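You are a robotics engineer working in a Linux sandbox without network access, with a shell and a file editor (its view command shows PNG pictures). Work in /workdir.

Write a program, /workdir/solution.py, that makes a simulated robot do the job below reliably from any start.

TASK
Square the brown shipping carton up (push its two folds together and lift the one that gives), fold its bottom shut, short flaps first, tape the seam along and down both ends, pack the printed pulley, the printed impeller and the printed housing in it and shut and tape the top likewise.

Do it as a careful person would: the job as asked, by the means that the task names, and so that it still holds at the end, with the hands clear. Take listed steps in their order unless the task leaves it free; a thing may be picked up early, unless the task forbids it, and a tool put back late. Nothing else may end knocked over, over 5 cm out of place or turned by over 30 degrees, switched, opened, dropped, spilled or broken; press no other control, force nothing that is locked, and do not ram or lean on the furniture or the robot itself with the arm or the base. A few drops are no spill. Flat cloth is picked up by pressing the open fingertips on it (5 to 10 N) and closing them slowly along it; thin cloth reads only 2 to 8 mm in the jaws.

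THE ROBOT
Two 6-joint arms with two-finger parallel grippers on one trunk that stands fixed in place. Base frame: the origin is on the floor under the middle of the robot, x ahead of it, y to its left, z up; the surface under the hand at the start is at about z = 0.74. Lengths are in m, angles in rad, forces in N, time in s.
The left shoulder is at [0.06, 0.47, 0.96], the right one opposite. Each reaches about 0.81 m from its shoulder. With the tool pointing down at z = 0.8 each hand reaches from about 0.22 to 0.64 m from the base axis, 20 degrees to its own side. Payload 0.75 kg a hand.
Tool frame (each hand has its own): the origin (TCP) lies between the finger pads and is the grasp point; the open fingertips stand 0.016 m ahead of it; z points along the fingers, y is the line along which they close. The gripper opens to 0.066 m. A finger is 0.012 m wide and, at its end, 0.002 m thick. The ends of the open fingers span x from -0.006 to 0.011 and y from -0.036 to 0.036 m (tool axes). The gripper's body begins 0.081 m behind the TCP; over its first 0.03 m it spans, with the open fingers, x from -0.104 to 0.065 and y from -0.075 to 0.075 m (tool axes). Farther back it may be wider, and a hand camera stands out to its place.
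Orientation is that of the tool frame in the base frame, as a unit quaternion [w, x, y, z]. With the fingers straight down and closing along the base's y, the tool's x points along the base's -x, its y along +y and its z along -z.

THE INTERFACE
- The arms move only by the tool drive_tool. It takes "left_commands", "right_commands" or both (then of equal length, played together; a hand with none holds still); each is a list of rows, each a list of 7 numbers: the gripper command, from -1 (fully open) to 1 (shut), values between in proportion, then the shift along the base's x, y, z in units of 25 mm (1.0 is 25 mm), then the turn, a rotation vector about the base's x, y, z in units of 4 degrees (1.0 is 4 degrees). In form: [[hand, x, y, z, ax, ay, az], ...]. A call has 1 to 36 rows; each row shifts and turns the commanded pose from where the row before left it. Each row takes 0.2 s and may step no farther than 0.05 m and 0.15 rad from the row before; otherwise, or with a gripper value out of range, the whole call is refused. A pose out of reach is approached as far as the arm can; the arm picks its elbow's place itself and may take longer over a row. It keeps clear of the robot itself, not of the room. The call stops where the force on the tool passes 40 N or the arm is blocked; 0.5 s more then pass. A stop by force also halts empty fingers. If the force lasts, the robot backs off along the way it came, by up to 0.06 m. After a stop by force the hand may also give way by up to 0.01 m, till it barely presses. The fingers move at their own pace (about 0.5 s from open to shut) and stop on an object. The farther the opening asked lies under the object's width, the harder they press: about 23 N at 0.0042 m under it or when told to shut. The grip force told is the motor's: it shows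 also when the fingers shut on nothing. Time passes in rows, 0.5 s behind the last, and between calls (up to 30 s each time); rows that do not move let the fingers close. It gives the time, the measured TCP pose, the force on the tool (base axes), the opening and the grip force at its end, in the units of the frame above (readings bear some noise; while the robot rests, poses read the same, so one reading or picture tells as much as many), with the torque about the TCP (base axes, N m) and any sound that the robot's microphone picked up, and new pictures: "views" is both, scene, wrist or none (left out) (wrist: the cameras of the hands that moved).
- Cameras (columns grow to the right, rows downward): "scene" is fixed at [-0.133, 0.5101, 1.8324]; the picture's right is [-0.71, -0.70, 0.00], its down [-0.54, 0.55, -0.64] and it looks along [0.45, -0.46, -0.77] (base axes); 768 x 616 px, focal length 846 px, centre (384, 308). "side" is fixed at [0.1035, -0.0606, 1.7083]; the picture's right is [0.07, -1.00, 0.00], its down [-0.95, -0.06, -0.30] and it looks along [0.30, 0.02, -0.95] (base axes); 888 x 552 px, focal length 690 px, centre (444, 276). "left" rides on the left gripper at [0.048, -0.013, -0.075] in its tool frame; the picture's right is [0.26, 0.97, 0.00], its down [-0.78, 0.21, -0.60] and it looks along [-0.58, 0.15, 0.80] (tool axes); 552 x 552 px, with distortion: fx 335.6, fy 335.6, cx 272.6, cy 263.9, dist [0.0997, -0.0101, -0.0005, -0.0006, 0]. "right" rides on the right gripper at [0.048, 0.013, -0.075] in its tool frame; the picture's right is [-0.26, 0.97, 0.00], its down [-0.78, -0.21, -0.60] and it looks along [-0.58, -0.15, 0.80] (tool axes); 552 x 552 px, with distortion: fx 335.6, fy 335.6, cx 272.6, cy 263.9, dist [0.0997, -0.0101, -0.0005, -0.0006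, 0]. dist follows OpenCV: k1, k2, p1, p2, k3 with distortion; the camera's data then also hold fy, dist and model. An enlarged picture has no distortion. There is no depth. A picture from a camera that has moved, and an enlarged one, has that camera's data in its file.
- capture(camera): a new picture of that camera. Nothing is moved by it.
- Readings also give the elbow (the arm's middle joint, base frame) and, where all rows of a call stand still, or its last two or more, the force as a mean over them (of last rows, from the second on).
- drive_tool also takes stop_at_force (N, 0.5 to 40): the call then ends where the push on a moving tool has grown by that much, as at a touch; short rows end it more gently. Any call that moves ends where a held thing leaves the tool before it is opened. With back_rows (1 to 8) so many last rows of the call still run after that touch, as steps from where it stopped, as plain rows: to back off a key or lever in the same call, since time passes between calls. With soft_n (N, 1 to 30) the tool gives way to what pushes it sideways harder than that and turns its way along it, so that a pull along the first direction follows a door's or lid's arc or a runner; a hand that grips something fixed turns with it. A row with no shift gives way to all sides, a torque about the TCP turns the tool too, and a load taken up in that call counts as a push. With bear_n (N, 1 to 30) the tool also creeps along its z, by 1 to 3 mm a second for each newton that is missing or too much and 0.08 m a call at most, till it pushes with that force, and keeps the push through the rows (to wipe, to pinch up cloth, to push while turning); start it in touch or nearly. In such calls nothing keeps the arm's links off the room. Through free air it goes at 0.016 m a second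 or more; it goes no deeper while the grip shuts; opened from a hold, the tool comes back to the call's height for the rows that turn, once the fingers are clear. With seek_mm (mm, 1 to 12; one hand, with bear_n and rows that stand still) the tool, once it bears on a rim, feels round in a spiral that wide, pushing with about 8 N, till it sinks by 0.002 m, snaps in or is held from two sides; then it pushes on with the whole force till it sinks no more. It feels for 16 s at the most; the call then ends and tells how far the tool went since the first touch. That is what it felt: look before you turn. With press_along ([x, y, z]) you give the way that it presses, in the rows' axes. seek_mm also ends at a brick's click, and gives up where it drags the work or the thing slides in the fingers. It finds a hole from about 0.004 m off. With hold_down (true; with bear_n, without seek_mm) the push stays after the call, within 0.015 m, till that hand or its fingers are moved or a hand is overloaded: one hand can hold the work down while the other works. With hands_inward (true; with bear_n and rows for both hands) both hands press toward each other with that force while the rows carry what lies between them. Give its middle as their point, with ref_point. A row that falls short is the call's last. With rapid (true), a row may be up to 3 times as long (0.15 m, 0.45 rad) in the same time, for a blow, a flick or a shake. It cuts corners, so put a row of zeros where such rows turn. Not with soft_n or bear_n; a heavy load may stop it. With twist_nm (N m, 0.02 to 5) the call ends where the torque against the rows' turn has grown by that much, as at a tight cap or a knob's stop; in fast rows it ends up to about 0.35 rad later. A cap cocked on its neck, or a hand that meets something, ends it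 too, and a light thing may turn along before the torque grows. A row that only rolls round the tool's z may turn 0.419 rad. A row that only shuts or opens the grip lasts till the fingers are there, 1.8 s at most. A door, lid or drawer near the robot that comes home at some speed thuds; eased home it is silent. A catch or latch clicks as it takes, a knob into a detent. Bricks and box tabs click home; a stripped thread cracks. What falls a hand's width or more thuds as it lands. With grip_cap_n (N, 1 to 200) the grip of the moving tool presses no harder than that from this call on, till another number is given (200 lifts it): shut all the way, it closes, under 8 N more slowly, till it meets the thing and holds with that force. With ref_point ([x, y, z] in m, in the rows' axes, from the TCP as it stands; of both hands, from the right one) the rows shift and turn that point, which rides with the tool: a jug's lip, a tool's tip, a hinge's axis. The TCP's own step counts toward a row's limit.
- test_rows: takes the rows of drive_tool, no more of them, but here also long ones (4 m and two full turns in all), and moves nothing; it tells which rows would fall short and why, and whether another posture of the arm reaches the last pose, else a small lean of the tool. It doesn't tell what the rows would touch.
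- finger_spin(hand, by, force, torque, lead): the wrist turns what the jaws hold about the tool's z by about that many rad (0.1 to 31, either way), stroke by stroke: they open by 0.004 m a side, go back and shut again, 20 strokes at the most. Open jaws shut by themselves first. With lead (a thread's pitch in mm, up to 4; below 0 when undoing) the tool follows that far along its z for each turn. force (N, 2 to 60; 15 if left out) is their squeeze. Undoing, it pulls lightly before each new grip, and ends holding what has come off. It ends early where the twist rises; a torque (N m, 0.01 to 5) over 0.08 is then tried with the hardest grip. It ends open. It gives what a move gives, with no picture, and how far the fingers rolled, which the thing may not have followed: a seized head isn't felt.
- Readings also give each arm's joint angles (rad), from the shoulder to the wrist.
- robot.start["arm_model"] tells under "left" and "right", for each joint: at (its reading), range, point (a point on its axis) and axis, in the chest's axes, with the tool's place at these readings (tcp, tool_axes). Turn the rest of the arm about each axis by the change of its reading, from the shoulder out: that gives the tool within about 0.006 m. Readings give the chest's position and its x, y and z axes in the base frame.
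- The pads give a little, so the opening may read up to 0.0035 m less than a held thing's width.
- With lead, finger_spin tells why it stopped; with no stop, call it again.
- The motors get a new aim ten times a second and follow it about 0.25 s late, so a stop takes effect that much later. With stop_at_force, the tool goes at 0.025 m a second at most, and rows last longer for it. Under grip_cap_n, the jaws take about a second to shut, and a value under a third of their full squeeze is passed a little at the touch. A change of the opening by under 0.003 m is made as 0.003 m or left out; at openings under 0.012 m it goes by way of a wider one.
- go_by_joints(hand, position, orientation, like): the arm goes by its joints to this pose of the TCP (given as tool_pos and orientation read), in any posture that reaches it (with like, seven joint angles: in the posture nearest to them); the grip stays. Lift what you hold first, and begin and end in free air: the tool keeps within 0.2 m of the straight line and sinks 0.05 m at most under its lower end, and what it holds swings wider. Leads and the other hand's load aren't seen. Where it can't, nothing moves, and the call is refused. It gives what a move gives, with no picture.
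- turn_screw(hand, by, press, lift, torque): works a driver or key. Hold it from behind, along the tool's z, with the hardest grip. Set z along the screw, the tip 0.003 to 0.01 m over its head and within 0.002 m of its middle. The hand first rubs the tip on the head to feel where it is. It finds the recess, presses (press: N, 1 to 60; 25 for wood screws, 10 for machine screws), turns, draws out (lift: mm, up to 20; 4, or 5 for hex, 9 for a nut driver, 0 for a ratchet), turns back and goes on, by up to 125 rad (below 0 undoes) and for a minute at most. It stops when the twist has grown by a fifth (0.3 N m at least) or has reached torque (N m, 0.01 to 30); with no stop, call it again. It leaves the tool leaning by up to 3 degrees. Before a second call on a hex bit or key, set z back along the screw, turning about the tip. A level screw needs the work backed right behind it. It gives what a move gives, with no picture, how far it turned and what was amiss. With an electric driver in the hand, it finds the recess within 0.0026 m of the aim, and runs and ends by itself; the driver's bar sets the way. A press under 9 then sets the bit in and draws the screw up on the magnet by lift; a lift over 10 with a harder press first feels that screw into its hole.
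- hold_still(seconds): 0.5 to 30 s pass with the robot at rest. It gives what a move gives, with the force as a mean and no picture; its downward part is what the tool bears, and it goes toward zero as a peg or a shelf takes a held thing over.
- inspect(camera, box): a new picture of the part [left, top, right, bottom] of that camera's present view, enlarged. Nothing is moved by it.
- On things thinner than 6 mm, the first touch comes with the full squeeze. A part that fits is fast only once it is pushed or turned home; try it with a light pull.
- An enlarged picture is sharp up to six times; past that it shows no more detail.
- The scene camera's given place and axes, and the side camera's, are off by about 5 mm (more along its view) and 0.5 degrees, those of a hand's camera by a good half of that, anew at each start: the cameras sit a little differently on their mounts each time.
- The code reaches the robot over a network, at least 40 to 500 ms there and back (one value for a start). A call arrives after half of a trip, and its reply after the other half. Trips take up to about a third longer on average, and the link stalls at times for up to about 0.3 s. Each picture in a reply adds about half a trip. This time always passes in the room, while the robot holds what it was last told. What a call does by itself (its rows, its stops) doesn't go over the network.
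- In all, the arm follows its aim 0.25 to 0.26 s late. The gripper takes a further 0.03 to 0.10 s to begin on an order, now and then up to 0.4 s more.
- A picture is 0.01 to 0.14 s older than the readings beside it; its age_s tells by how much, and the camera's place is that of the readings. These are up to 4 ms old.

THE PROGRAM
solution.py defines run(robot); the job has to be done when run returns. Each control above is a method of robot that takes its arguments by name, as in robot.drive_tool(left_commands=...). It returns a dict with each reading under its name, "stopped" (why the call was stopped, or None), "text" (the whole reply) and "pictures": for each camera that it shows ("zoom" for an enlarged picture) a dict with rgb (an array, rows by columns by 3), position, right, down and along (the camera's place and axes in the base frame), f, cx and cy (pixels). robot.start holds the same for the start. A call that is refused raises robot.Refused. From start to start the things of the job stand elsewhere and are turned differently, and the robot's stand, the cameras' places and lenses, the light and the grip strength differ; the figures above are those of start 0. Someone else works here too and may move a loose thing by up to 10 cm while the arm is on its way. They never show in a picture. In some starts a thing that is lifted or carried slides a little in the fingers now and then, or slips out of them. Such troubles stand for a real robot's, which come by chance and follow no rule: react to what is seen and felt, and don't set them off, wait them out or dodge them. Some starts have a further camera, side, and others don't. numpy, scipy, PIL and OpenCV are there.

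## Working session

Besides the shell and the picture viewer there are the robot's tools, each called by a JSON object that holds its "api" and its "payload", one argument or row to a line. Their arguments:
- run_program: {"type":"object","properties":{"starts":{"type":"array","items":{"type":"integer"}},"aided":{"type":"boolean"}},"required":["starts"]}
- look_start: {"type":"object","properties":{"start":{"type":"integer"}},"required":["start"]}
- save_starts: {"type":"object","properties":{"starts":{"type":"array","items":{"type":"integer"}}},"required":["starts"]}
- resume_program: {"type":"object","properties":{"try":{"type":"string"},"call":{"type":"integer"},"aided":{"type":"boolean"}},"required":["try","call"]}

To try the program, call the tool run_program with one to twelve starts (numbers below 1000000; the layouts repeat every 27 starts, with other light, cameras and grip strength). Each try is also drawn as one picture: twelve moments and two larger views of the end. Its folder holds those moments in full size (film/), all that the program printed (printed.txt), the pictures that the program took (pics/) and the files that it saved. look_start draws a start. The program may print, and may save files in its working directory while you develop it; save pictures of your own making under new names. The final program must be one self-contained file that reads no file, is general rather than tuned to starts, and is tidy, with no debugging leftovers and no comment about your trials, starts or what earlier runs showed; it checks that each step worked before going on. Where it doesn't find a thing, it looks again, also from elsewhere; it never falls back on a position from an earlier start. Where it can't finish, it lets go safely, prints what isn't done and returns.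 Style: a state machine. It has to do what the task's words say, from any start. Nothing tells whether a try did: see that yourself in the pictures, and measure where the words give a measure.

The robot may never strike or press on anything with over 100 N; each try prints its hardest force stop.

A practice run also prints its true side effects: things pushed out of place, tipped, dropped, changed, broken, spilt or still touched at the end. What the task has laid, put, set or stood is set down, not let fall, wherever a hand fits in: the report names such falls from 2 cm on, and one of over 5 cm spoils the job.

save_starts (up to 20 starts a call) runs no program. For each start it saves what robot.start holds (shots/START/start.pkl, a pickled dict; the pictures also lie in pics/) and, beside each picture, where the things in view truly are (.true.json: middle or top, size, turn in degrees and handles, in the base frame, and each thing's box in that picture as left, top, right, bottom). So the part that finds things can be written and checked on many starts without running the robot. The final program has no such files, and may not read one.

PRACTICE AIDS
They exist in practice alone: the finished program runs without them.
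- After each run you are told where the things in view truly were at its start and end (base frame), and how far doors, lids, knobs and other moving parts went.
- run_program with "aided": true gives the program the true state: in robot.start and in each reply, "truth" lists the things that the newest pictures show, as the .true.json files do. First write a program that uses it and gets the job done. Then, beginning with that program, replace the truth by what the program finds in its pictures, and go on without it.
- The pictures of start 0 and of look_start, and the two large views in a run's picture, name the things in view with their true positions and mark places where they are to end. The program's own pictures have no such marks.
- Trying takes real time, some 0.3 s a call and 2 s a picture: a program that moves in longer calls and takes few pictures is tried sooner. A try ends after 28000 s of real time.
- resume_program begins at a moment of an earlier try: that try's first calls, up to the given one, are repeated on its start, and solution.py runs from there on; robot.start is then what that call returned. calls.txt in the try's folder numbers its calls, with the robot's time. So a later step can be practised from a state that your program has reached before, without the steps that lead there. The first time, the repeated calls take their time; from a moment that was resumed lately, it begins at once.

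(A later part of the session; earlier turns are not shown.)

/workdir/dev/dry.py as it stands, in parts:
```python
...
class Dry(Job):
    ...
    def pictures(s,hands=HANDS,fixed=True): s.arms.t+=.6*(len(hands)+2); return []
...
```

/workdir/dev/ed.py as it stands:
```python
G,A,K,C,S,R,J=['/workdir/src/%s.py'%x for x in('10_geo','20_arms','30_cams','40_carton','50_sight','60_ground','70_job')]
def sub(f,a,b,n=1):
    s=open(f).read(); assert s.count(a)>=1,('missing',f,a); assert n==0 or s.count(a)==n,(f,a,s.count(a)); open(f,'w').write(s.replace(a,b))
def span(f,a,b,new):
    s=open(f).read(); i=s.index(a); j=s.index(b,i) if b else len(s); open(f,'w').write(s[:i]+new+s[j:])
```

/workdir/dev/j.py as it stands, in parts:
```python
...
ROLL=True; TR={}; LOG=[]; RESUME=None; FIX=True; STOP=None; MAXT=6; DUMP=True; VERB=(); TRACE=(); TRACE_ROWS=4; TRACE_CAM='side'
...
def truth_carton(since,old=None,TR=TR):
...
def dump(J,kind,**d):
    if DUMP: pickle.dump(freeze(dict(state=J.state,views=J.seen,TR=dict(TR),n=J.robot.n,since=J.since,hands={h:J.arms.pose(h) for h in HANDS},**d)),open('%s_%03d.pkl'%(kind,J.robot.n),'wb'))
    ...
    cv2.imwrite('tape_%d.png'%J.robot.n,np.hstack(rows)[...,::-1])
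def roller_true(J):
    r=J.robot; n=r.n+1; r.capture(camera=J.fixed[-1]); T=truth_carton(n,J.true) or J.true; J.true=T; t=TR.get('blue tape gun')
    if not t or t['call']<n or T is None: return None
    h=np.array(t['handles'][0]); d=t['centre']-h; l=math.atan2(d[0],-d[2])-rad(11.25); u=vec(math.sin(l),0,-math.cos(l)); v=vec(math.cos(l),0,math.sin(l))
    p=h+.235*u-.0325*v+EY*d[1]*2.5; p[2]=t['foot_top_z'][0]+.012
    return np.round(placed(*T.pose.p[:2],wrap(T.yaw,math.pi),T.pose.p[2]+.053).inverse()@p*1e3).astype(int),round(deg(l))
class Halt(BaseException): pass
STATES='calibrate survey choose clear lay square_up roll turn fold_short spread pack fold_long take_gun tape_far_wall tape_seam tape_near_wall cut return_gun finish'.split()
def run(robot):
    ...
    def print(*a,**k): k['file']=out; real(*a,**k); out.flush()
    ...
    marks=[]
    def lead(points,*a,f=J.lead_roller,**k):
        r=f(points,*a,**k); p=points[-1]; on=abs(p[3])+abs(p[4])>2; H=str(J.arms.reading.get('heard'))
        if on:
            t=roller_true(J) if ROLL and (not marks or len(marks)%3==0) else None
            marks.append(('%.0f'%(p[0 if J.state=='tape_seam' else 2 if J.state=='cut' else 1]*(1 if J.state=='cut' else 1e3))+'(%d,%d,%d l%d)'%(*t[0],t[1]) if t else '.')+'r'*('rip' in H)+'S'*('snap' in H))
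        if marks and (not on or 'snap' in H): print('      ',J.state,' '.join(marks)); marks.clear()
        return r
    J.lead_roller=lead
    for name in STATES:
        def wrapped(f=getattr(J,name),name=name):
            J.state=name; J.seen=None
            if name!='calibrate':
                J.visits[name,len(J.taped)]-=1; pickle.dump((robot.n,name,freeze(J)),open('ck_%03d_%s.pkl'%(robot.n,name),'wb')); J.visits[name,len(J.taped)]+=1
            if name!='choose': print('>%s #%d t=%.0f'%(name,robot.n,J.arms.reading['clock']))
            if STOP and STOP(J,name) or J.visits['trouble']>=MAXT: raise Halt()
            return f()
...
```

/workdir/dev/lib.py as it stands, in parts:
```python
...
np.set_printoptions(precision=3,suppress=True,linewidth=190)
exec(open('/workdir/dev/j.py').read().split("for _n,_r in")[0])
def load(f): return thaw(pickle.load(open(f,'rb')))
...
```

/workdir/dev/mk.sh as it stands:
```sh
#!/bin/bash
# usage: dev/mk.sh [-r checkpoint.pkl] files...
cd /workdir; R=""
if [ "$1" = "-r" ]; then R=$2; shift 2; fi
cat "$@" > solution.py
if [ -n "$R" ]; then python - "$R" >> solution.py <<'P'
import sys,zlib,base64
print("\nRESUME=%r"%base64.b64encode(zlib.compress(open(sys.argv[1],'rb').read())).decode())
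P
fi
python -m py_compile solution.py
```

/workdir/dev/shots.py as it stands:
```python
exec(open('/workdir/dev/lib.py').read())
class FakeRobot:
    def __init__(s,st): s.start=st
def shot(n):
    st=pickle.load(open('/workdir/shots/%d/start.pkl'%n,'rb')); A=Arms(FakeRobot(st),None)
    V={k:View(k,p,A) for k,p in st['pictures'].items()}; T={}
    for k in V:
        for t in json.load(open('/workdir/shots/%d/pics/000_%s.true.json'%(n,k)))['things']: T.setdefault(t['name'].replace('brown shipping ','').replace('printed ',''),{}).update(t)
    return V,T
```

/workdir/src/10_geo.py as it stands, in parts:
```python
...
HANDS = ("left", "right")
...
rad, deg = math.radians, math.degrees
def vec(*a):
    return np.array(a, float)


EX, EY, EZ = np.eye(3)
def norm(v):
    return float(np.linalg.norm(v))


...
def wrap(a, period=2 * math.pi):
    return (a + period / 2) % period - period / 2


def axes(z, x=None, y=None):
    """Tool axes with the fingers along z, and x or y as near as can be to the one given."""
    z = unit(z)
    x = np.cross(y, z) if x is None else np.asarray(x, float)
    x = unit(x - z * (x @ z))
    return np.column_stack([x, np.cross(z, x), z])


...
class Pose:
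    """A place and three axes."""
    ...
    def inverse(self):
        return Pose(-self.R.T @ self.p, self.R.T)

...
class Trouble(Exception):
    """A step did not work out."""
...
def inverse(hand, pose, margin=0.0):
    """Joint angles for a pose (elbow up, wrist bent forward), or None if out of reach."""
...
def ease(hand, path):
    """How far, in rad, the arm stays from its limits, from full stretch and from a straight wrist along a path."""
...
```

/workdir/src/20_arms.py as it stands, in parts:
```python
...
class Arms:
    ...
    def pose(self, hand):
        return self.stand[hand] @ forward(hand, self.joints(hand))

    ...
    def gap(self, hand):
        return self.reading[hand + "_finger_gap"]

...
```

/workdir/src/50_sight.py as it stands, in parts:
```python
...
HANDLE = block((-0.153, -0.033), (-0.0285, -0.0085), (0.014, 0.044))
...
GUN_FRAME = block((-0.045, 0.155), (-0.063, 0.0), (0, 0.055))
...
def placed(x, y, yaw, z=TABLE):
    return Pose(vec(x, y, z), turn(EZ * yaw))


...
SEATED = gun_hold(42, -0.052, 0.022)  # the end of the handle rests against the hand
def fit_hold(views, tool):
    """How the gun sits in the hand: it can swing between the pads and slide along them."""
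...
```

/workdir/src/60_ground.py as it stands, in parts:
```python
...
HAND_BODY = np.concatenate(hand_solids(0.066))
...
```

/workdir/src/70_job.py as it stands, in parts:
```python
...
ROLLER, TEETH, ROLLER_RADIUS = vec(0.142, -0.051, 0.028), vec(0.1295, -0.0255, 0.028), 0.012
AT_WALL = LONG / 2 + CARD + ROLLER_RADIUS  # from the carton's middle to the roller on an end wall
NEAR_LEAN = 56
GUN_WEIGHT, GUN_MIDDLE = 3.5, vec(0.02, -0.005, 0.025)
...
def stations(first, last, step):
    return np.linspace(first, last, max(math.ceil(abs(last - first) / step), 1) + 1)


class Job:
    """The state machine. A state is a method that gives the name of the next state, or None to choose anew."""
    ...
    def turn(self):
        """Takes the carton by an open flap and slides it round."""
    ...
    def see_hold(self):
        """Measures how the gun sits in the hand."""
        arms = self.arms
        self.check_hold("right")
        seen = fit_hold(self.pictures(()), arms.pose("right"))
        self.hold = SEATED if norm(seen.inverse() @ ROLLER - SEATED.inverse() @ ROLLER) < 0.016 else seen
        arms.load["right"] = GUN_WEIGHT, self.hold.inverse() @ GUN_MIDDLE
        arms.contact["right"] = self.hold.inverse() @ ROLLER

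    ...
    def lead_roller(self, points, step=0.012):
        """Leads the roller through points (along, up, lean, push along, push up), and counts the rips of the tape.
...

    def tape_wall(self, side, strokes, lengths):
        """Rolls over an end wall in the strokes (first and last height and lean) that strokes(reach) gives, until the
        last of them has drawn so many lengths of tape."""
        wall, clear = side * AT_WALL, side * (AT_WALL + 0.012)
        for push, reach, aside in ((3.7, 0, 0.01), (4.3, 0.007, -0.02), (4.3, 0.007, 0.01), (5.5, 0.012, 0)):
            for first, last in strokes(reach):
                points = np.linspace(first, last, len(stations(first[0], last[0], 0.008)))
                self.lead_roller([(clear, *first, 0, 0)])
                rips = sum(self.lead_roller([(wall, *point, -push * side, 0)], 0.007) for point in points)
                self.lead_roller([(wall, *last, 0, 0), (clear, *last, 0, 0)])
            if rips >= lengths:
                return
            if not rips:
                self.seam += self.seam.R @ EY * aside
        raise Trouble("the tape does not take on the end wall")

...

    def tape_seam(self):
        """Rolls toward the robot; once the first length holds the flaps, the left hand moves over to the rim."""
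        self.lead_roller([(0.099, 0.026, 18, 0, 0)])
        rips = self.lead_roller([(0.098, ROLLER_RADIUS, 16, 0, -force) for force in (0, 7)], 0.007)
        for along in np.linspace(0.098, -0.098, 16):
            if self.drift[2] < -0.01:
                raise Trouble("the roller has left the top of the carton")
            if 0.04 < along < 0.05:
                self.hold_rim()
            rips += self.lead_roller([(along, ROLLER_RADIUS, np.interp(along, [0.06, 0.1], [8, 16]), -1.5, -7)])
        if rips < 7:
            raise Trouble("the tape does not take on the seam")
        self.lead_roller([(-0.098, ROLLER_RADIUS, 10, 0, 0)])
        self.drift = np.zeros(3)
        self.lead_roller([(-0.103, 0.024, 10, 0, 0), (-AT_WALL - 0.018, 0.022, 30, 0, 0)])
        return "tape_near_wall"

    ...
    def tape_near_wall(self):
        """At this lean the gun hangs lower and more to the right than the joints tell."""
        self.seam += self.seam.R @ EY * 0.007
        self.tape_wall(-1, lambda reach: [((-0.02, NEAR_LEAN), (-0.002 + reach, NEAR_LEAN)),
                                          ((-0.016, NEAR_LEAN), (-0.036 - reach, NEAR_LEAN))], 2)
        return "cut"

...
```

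```bash
cd /workdir; for r in runs/059* runs/060* runs/061*; do echo == $r; (cat $r/log.txt 2>/dev/null || cat $r/printed.txt) | cut -c1-330 | head -24; done
```

```text
== runs/059_start123
>tape_far_wall #312 t=574
  #313 l[340 -42 922] m[ 0  3 -1] P[  0   0 -16] r[507 -33 876] m[-2  1  0] P[0 0 0] BOT(362,-37) y2 sq88 f[90, 92, 90, 92] GUN l9 t92 y18 [502 -17 858] g21.8 
  #315 l[340 -42 921] m[ 0  3 -2] P[  1   0 -16] r[483 -34 871] m[ 3  0 -6] P[-2  0  0] BOT(362,-38) y1 sq88 f[90, 92, 90, 92] GUN l7 t93 y20 [485 -27 851] g22.1 
  #317 l[339 -41 921] m[-1  3 -2] P[  2   0 -16] r[473 -33 877] m[-2  0 -3] P[-3  0  0] BOT(362,-37) y1 sq88 f[90, 92, 90, 92] GUN l8 t93 y18 [485 -26 858] g22.7 rip
  #319 l[339 -42 921] m[-1  3 -2] P[  2   0 -16] r[465 -27 884] m[-5  3 -6] P[-3  0  0] BOT(362,-37) y2 sq88 f[90, 92, 90, 92] GUN l10 t93 y15 [485 -24 862] g23.4 
  #321 l[340 -42 921] m[-1  3 -2] P[  2   0 -16] r[465 -31 893] m[-6  2 -6] P[-3  0  0] BOT(362,-37) y2 sq88 f[90, 92, 90, 92] GUN l12 t93 y12 [484 -27 872] g23.0 rip
  #323 l[340 -41 921] m[ 0  3 -1] P[  2   0 -16] r[465 -31 902] m[-7  3 -6] P[-3  0  0] BOT(362,-37) y2 sq88 f[90, 92, 90, 92] GUN l15 t93 y11 [487 -28 881] g23.0 
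  #325 l[339 -42 921] m[-1  3 -1] P[  2   0 -16] r[465 -30 908] m[-7  4 -7] P[-3  0  0] BOT(362,-37) y2 sq88 f[90, 92, 90, 92] GUN l17 t93 y10 [486 -26 888] g23.0 rip
  #327 l[339 -41 920] m[-1  4 -2] P[  0   0 -16] r[499 -38 951] m[ 3  1 -3] P[0 0 2] BOT(362,-36) y2 sq88 f[90, 92, 90, 92] GUN l26 t90 y7 [498 -24 930] g21.8 
>tape_seam #328 t=591
>tape_near_wall #348 t=626
  #349 l[361  25 923] m[ 1  5 -2] P[  0   0 -20] r[226 -39 919] m[4 2 3] P[0 0 0] BOT(362,-34) y1 sq88 f[90, 92, 90, 92] GUN l58 t87 y2 [226 -35 897] g21.8 
  #351 l[361  25 923] m[ 1  5 -2] P[ -1   0 -20] r[241 -35 929] m[-3  7 10] P[2 0 0] BOT(362,-34) y2 sq88 f[90, 92, 90, 92] GUN l60 t85 y3 [239 -30 903] g21.8 
  #353 l[361  25 923] m[ 1  5 -2] P[ -2   0 -20] r[242 -33 930] m[-6 13 13] P[3 0 0] BOT(362,-34) y2 sq88 f[90, 92, 90, 92] GUN l60 t85 y3 [239 -31 903] g21.8 
  #355 l[362  25 923] m[ 1  5 -1] P[ -2   0 -20] r[244 -35 934] m[-6 15 19] P[3 0 0] BOT(362,-34) y2 sq88 f[90, 92, 90, 92] GUN l61 t85 y4 [240 -32 903] g22.1 
  #357 l[361  24 923] m[ 0  4 -1] P[ -3   0 -20] r[246 -37 935] m[-6 17 22] P[4 0 0] BOT(362,-34) y2 sq88 f[90, 92, 90, 92] GUN l61 t85 y4 [239 -34 903] g22.4 
  #359 l[361  24 923] m[ 0  4 -1] P[ -3   0 -20] r[250 -41 939] m[-3 17 24] P[5 0 0] BOT(363,-34) y2 sq88 f[90, 92, 90, 92] GUN l62 t85 y2 [240 -47 905] g22.7 
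  #361 l[361  24 923] m[ 0  4 -2] P[ -3   0 -20] r[252 -42 942] m[-3 16 25] P[6 0 0] BOT(363,-34) y2 sq88 f[90, 92, 90, 92] GUN l61 t84 y2 [241 -45 905] g23.0 
  #363 l[361  24 923] m[ 0  4 -2] P[ -4   0 -20] r[255 -42 946] m[-2 15 26] P[6 0 0] BOT(362,-34) y2 sq88 f[90, 92, 90, 92] GUN l62 t83 y2 [241 -45 905] g23.0 
  #365 l[361  25 923] m[ 0  5 -2] P[ -4   0 -20] r[255 -35 946] m[-3 22 33] P[7 0 0] BOT(363,-34) y2 sq88 f[90, 92, 90, 92] GUN l64 t83 y0 [242 -46 905] g23.4 
  #367 l[361  25 923] m[ 0  5 -2] P[ -4   0 -20] r[251 -29 939] m[-7 28 37] P[7 0 0] BOT(363,-33) y2 sq88 f[90, 92, 90, 92] GUN l67 t84 y-1 [242 -49 905] g23.0 
  #369 l[362  25 924] m[ 2  5 -1] P[ -4   0 -20] r[246 -26 929] m[-12  31  37] P[7 0 0] BOT(364,-33) y2 sq88 f[90, 92, 90, 92] GUN l70 t83 y-1 [243 -46 906] g22.4 
  #371 l[363  26 923] m[ 2  6 -1] P[ -4   0 -20] r[246 -25 918] m[-14  31  35] P[7 0 0] BOT(368,-31) y4 sq88 f[90, 92, 90, 92] GUN l74 t81 y-2 [248 -48 906] g21.8 
tape_near_wall: the tape does not take on the end wall
== runs/060_start123
>tape_far_wall #312 t=574
  #313 l[340 -42 922] m[ 0  3 -1] P[  0   0 -16] r[498 -32 867] m[-2  2  0] P[0 0 0] BOT(362,-37) y2 sq88 f[90, 92, 90, 92] GUN l7 t90 y0 [493 -28 849] g21.8 
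  #315 l[340 -42 921] m[-1  3 -2] P[  2   0 -16] r[466 -29 862] m[-8  3 -6] P[-4  0  0] BOT(362,-37) y2 sq88 f[90, 92, 90, 92] GUN l8 t90 y1 [485 -35 841] g23.0 
  #317 l[340 -42 921] m[ 0  3 -2] P[  2   0 -16] r[466 -31 872] m[-7  3 -7] P[-4  0  0] BOT(362,-37) y2 sq88 f[90, 92, 90, 92] GUN l9 t90 y-1 [486 -38 851] g23.0 
  #319 l[339 -42 921] m[-1  2 -2] P[  2   0 -16] r[466 -31 883] m[-7  3 -5] P[-4  0  0] BOT(362,-37) y2 sq88 f[90, 92, 90, 92] GUN l10 t90 y0 [486 -38 861] g23.0 rip
  #321 l[339 -42 921] m[-1  2 -2] P[  2   0 -16] r[466 -32 889] m[-6  4 -5] P[-4  0  0] BOT(362,-37) y2 sq88 f[90, 92, 90, 92] GUN l12 t90 y0 [485 -38 867] g23.0 rip
  #323 l[339 -42 921] m[-1  2 -2] P[  2   0 -16] r[465 -32 894] m[-8  4 -8] P[-4  0  0] BOT(362,-37) y2 sq88 f[90, 92, 90, 92] GUN l12 t90 y0 [484 -38 874] g23.0 
  #325 l[339 -42 921] m[-1  3 -2] P[  2   0 -16] r[465 -31 903] m[-8  4 -7] P[-4  0  0] BOT(362,-37) y2 sq88 f[90, 92, 90, 92] GUN l13 t90 y1 [485 -38 882] g23.0 
  #327 l[339 -42 921] m[-1  3 -2] P[  2   0 -16] r[464 -31 910] m[-9  5 -7] P[-4  0  0] BOT(362,-37) y2 sq88 f[90, 92, 90, 92] GUN l15 t90 y1 [486 -37 891] g23.0 rip
  #329 l[339 -42 921] m[-1  2 -1] P[  0   0 -16] r[497 -36 918] m[-3  3 -1] P[0 0 0] BOT(362,-38) y1 sq88 f[90, 92, 90, 92] GUN l14 t89 y0 [495 -34 895] g21.8 
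  #331 l[339 -42 921] m[-1  2 -2] P[  0   0 -16] r[500 -38 941] m[ 0  1 -8] P[0 0 0] BOT(362,-38) y1 sq88 f[90, 92, 90, 92] GUN l23 t89 y0 [497 -36 918] g21.8 
>tape_seam #332 t=595
>tape_near_wall #353 t=630
  #354 l[363  22 924] m[2 3 0] P[  0   0 -20] r[224 -39 901] m[2 2 4] P[0 0 0] BOT(362,-36) y2 sq88 f[90, 93, 90, 92] GUN l57 t88 y1 [226 -44 879] g21.8 
  #356 l[362  22 924] m[1 3 0] P[ -2   0 -20] r[250 -41 916] m[2 3 7] P[4 0 0] BOT(362,-36) y2 sq88 f[90, 93, 90, 92] GUN l55 t87 y-3 [234 -55 875] g23.4 
  #358 l[362  22 924] m[1 3 0] P[ -2   0 -20] r[249 -40 920] m[0 6 8] P[4 0 0] BOT(362,-36) y2 sq88 f[90, 93, 90, 92] GUN l55 t87 y-3 [234 -57 878] g23.4 
  #360 l[362  22 924] m[1 3 0] P[ -2   0 -20] r[249 -43 924] m[1 5 6] P[4 0 0] BOT(362,-36) y2 sq88 f[90, 93, 90, 92] GUN l55 t87 y-3 [235 -61 882] g23.4 
  #362 l[362  22 924] m[1 3 0] P[  0   0 -20] r[228 -43 910] m[3 3 5] P[0 0 0] BOT(362,-36) y2 sq88 f[90, 93, 90, 92] GUN l49 t92 y-3 [210 -64 868] g23.0 
  #364 l[362  23 924] m[1 3 0] P[  0   0 -20] r[224 -44 893] m[2 2 3] P[0 0 0] BOT(362,-36) y2 sq88 f[90, 93, 90, 92] GUN l49 t91 y-3 [208 -66 851] g23.0 
  #366 l[362  23 924] m[1 3 0] P[ -2   0 -20] r[249 -42 913] m[2 4 8] P[4 0 0] BOT(362,-36) y2 sq88 f[90, 93, 90, 92] GUN l55 t87 y-3 [234 -57 871] g23.4 
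  #368 l[362  23 924] m[1 3 0] P[ -2   0 -20] r[249 -40 904] m[0 7 9] P[4 0 0] BOT(362,-36) y2 sq88 f[90, 92, 90, 92] GUN l55 t87 y-3 [234 -57 861] g23.4 
  #370 l[362  23 924] m[1 3 1] P[ -2   0 -20] r[249 -42 894] m[0 6 7] P[4 0 0] BOT(362,-36) y2 sq88 f[90, 92, 90, 92] GUN l55 t87 y-3 [235 -60 852] g23.4 
  #372 l[362  23 924] m[1 3 1] P[ -2   0 -20] r[249 -44 887] m[0 5 6] P[4 0 0] BOT(362,-36) y2 sq88 f[90, 92, 90, 92] GUN l55 t87 y-3 [235 -61 845] g23.4 
  #374 l[362  23 924] m[1 3 1] P[ -2   0 -20] r[249 -43 882] m[1 5 8] P[4 0 0] BOT(362,-35) y2 sq88 f[90, 92, 90, 92] GUN l55 t87 y-3 [235 -61 839] g23.4 
== runs/061_start123
>tape_near_wall #353 t=630
  #355 l[362  22 924] m[1 3 0] P[ -2   0 -20] r[250 -25 918] m[2 4 8] P[4 0 0] BOT(362,-36) y2 sq88 f[90, 93, 90, 92] GUN l55 t87 y-3 [234 -40 876] g23.4 rip
  #357 l[362  22 924] m[1 3 1] P[ -2   0 -20] r[249 -26 919] m[0 5 6] P[4 0 0] BOT(362,-36) y2 sq88 f[90, 93, 90, 92] GUN l55 t87 y-3 [234 -42 877] g23.4 
  #359 l[362  22 924] m[1 3 0] P[ -2   0 -20] r[251 -29 925] m[2 4 7] P[4 0 0] BOT(362,-36) y2 sq88 f[90, 93, 90, 92] GUN l55 t87 y-3 [235 -45 882] g23.7 rip
  #361 l[362  22 924] m[1 3 0] P[ -2   0 -20] r[251 -27 933] m[3 5 9] P[4 0 0] BOT(362,-36) y2 sq88 f[90, 93, 90, 92] GUN l55 t87 y-3 [235 -44 890] g23.7 
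  #363 l[362  23 924] m[1 3 0] P[ -2   0 -20] r[251 -28 937] m[3 5 9] P[4 0 0] BOT(362,-36) y2 sq88 f[90, 93, 90, 92] GUN l55 t87 y-3 [234 -46 894] g23.7 
  #366 l[362  23 924] m[1 3 0] P[ -2   0 -20] r[250 -28 919] m[3 3 6] P[4 0 0] BOT(362,-36) y2 sq88 f[90, 93, 90, 92] GUN l55 t87 y-3 [235 -44 875] g23.4 rip
  #368 l[363  23 924] m[2 3 0] P[ -2   0 -20] r[251 -27 912] m[3 4 8] P[4 0 0] BOT(362,-36) y2 sq88 f[90, 92, 90, 92] GUN l55 t87 y-3 [235 -45 867] g23.7 
  #370 l[362  23 924] m[1 3 1] P[ -2   0 -20] r[251 -27 903] m[2 5 8] P[4 0 0] BOT(362,-35) y2 sq88 f[90, 92, 90, 92] GUN l55 t87 y-3 [236 -44 859] g23.7 rip
  #372 l[362  23 924] m[1 4 1] P[ -2   0 -20] r[251 -28 894] m[2 4 8] P[4 0 0] BOT(362,-35) y2 sq88 f[90, 92, 90, 92] GUN l55 t87 y-3 [236 -46 850] g23.7 
  #374 l[361  23 923] m[1 4 0] P[ -2   0 -20] r[251 -28 885] m[3 4 7] P[4 0 0] BOT(362,-35) y2 sq88 f[90, 92, 90, 92] GUN l55 t87 y-3 [236 -46 841] g23.7 
>cut #375 t=654
  #376 l[362  24 923] m[1 4 0] P[ -2   0 -20] r[254 -26 877] m[ 6  5 10] P[3 0 0] BOT(362,-35) y2 sq88 f[90, 92, 90, 92] GUN l46 t87 y-4 [234 -46 835] g23.7 
  #378 l[362  23 924] m[1 4 0] P[ -2   0 -20] r[256 -25 876] m[4 7 9] P[3 0 0] BOT(362,-35) y2 sq88 f[90, 92, 90, 92] GUN l44 t86 y-4 [235 -43 834] g23.7 
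  #380 l[362  24 923] m[1 4 0] P[ -2   0 -20] r[259 -26 876] m[3 7 9] P[4 0 0] BOT(363,-35) y2 sq88 f[90, 92, 90, 92] GUN l40 t85 y-6 [235 -47 835] g24.0 snap
>return_gun #388 t=673
HALT
END #388 t=673 cpu=110
```

```bash
cd /workdir; export OMP_NUM_THREADS=1; cat > /tmp/h.py <<'E'
exec(open('/workdir/dev/lib.py').read())
for cx,top in((.365,.92),(.39,.85)):
  for lean in (56,62,68,74,80,86):
    out=[]
    for up in(-.002,-.04):
        R = turn(-EY * rad(lean)) @ np.column_stack([-EZ, EX, -EY]); gun=Pose(vec(cx-AT_WALL,-.045,top+up)-R@ROLLER,R); P=gun@SEATED; q=inverse('right',P)
        pts=np.concatenate([P@HAND_BODY,gun@HANDLE,gun@GUN_FRAME]); low=pts[pts[:,0]<.175][:,2].min()
        tq=np.cross(R@(ROLLER-SEATED.p),3.7*EX)+np.cross(R@(GUN_MIDDLE-SEATED.p),EZ*3.5)
        out.append('%s e%.2f low%.3f T%.2f'%(None if q is None else np.degrees(q).round().astype(int),ease('right',[P]),low,tq[1]))
    print(cx,lean,*out)
E
python /tmp/h.py; python - <<'E'
import pickle,glob
f=sorted(glob.glob('/workdir/runs/067_start157/hold_*.pkl'))[0]
d=pickle.load(open(f,'rb')); print(d['TR']['blue tape gun']); print([k for k in d['TR']])
E
```

```text
0.365 56 [106  -4 119 -77  53  38] e0.67 low1.008 T-0.74 [106  -1 123 -83  52  48] e0.65 low0.970 T-0.74
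0.365 62 [110   0 121 -84  58  44] e0.77 low0.987 T-0.69 [110   4 124 -88  58  53] e0.76 low0.949 T-0.69
0.365 68 [113   4 122 -89  64  48] e0.82 low0.964 T-0.63 [113   9 125 -93  64  57] e0.84 low0.926 T-0.63
0.365 74 [115   9 123 -93  69  52] e0.83 low0.939 T-0.57 [115  15 125 -96  70  60] e0.84 low0.901 T-0.57
0.365 80 [117  15 124 -97  74  55] e0.83 low0.914 T-0.50 [117  21 124 -98  75  62] e0.84 low0.876 T-0.50
0.365 86 [ 118   21  124 -100   80   58] e0.80 low0.889 T-0.42 [ 118   27  123 -101   81   64] e0.74 low0.851 T-0.42
0.39 56 [102   2 127 -91  48  56] e0.58 low0.938 T-0.74 [102   8 130 -98  48  67] e0.59 low0.900 T-0.74
0.39 62 [106   7 128 -96  55  61] e0.70 low0.917 T-0.69 [ 106   13  130 -101   56   70] e0.72 low0.879 T-0.69
0.39 68 [109  13 128 -99  62  65] e0.83 low0.894 T-0.63 [ 109   19  129 -103   63   73] e0.85 low0.856 T-0.63
0.39 74 [ 111   19  128 -102   68   68] e0.86 low0.869 T-0.57 [ 111   26  128 -104   70   75] e0.77 low0.831 T-0.57
0.39 80 [ 113   26  127 -104   75   70] e0.77 low0.844 T-0.50 [ 113   33  126 -105   76   76] e0.65 low0.806 T-0.50
0.39 86 [ 114   32  125 -105   81   71] e0.66 low0.819 T-0.42 [ 114   40  123 -106   82   76] e0.53 low0.781 T-0.42
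{'name': 'blue tape gun', 'centre': [0.468, -0.259, 1.097], 'size': [0.307, 0.125, 0.058], 'yaw': 9.0, 'tilt': 92, 'foot_top_z': [0.931, 1.263], 'handles': [[0.424, -0.264, 1.181]], 'call': 284}
['carton', 'pulley', 'carton inside', 'impeller', 'housing', 'carton left top flap', 'red scrap tray', 'carton front top flap', 'carton left wall', 'carton back top flap', 'carton left bottom flap', 'carton back wall', 'carton front bottom flap', 'thumb nut', 'leaflet', 'carton back bottom flap', 'extruder cover', 'idler lever', 'blue tape gun', 'worn drive gear', 'carton right bottom flap', 'carton right top flap', 'carton right wall']
```

```bash
cd /workdir; export OMP_NUM_THREADS=1; cat > /tmp/e.py <<'E'
exec(open('/workdir/dev/ed.py').read())
sub(J,'''        seen = fit_hold(self.pictures(()), arms.pose("right"))
        self.hold = SEATED if norm(seen.inverse() @ ROLLER - SEATED.inverse() @ ROLLER) < 0.016 else seen
''','''        self.hold = SEATED
''')
span(J,"    def tape_wall(self","    def tape_seam(",'''    def tape_wall(self, side, strokes):
        """Rolls over an end wall in the strokes that strokes(reach) gives, until each draws enough tape.

        A stroke is its first and last height and lean, and the number of rips that it has to make.
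        """
        wall, clear, asides = side * AT_WALL, side * (AT_WALL + 0.012), itertools.cycle((0.01, -0.02, 0.03, -0.02))
        for push, reach in ((3.7, 0), (3.7, 0.004), (4.3, 0.004), (4.3, 0.008), (5, 0.008)):
            rips, enough = [], True
            for first, last, least in strokes(reach):
                points = np.linspace(first, last, len(stations(first[0], last[0], 0.008)))
                self.lead_roller([(clear, *first, 0, 0)])
                rips.append(sum(self.lead_roller([(wall, *point, -push * side, 0)], 0.007) for point in points))
                enough &= rips[-1] >= least
                self.lead_roller([(wall, *last, 0, 0), (clear, *last, 0, 0)])
            if enough:
                return
            if not any(rips):
                self.seam += self.seam.R @ EY * next(asides)
        raise Trouble("the tape does not take on the end wall")

    def tape_far_wall(self):
        self.tape_wall(1, lambda reach: [((-0.037 - reach, 9), (0.001 + reach, 15), 3)])
        self.lead_roller([(AT_WALL + 0.01, 0.026, 24, 0, 0)])
        return "tape_seam"

''')
sub(J,'''        self.tape_wall(-1, lambda reach: [((-0.02, NEAR_LEAN), (-0.002 + reach, NEAR_LEAN)),
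                                          ((-0.016, NEAR_LEAN), (-0.036 - reach, NEAR_LEAN))], 2)''',
'''        self.tape_wall(-1, lambda reach: [((-0.02, NEAR_LEAN), (-0.002 + reach / 2, NEAR_LEAN), 1),
                                          ((-0.016, NEAR_LEAN), (-0.036 - reach, NEAR_LEAN), 2)])''')
H='/workdir/dev/j.py'
span(H,"def roller_true(J):","class Halt",'''def gun_true(t):
    h=np.array(t['handles'][0]); d=t['centre']-h; l=math.atan2(d[0],-d[2])-rad(11.25); u=vec(math.sin(l),0,-math.cos(l)); v=vec(math.cos(l),0,math.sin(l))
    u[1]=u[0]*math.tan(rad(t['yaw'])) if abs(u[0])>.05 else d[1]*10
    if l>.5: v[1]=(math.cos(rad(t['tilt']))+u[1]*v[0])/u[0]
    R=axes(np.cross(u,v),x=u); return Pose(h-R@vec(-.093,-.0185,.029),R),l
def roller_true(J,hands=('right',),p=None):
    r=J.robot; n=r.n+1; r.capture(camera=J.fixed[-1]); J.seen=Job.pictures(J,hands,False); T=truth_carton(n,J.true) or J.true; J.true=T; t=TR.get('blue tape gun')
    if not t or t['call']<n or T is None: return None
    g,l=gun_true(t); S=placed(*T.pose.p[:2],wrap(T.yaw,math.pi),T.pose.p[2]+.053)
    dump(J,'w',gun=dict(t),true=T,seam=J.seam,hold=J.hold,point=p,gap=J.arms.gap('right'))
    return np.round(S.inverse()@(g@ROLLER)*1e3).astype(int),round(deg(l))
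''')
span(H,"        if on:\n","    J.lead_roller=lead",'''        if on:
            t=roller_true(J,p=p) if ROLL and (not marks or len(marks)%3==0) and J.state!='cut' else None
            marks.append(('%.0f'%(p[0 if J.state=='tape_seam' else 2 if J.state=='cut' else 1]*(1 if J.state=='cut' else 1e3))+'(%d,%d,%d)'%(*t[0],) if t else '.')+'r'*('rip' in H)+'S'*('snap' in H))
        elif ROLL>1: t=roller_true(J,HANDS if p[0]>0 and p[1]>0 else ['right'],p); t and marks and marks.append('free(%d,%d,%d)'%(*t[0],))
        if marks and (not on or 'snap' in H): print('      ',J.state,' '.join(marks)); marks.clear()
        return r
''')
E
python /tmp/e.py; cat > dev/x.py <<'E'
FIX=False; MAXT=5; ROLL=2
def STOP(J,name):
    return name!='choose' and J.visits[name,len(J.taped)]>5
E
dev/mk.sh src/*.py dev/j.py dev/x.py; python dev/dry.py 15 2>&1 | tail -5; rm -rf runs/04[0-8]* runs/03*; df -h . | tail -1
```

```text
-- 15 The carton is packed and taped shut.
extra lean {-20: 5, -14: 5, -8: 5, -2: 5, -16: 5, -23: 5, -29: 5, -36: 5} t=868 mid 0.395 shelf 0.34 edge 0.19 depth 0.65 clear lay .. pack pack pack ..
   tape_seam2 {'q5': 0.259}
/dev/vda        252G  7.2G   75G   9% /
```

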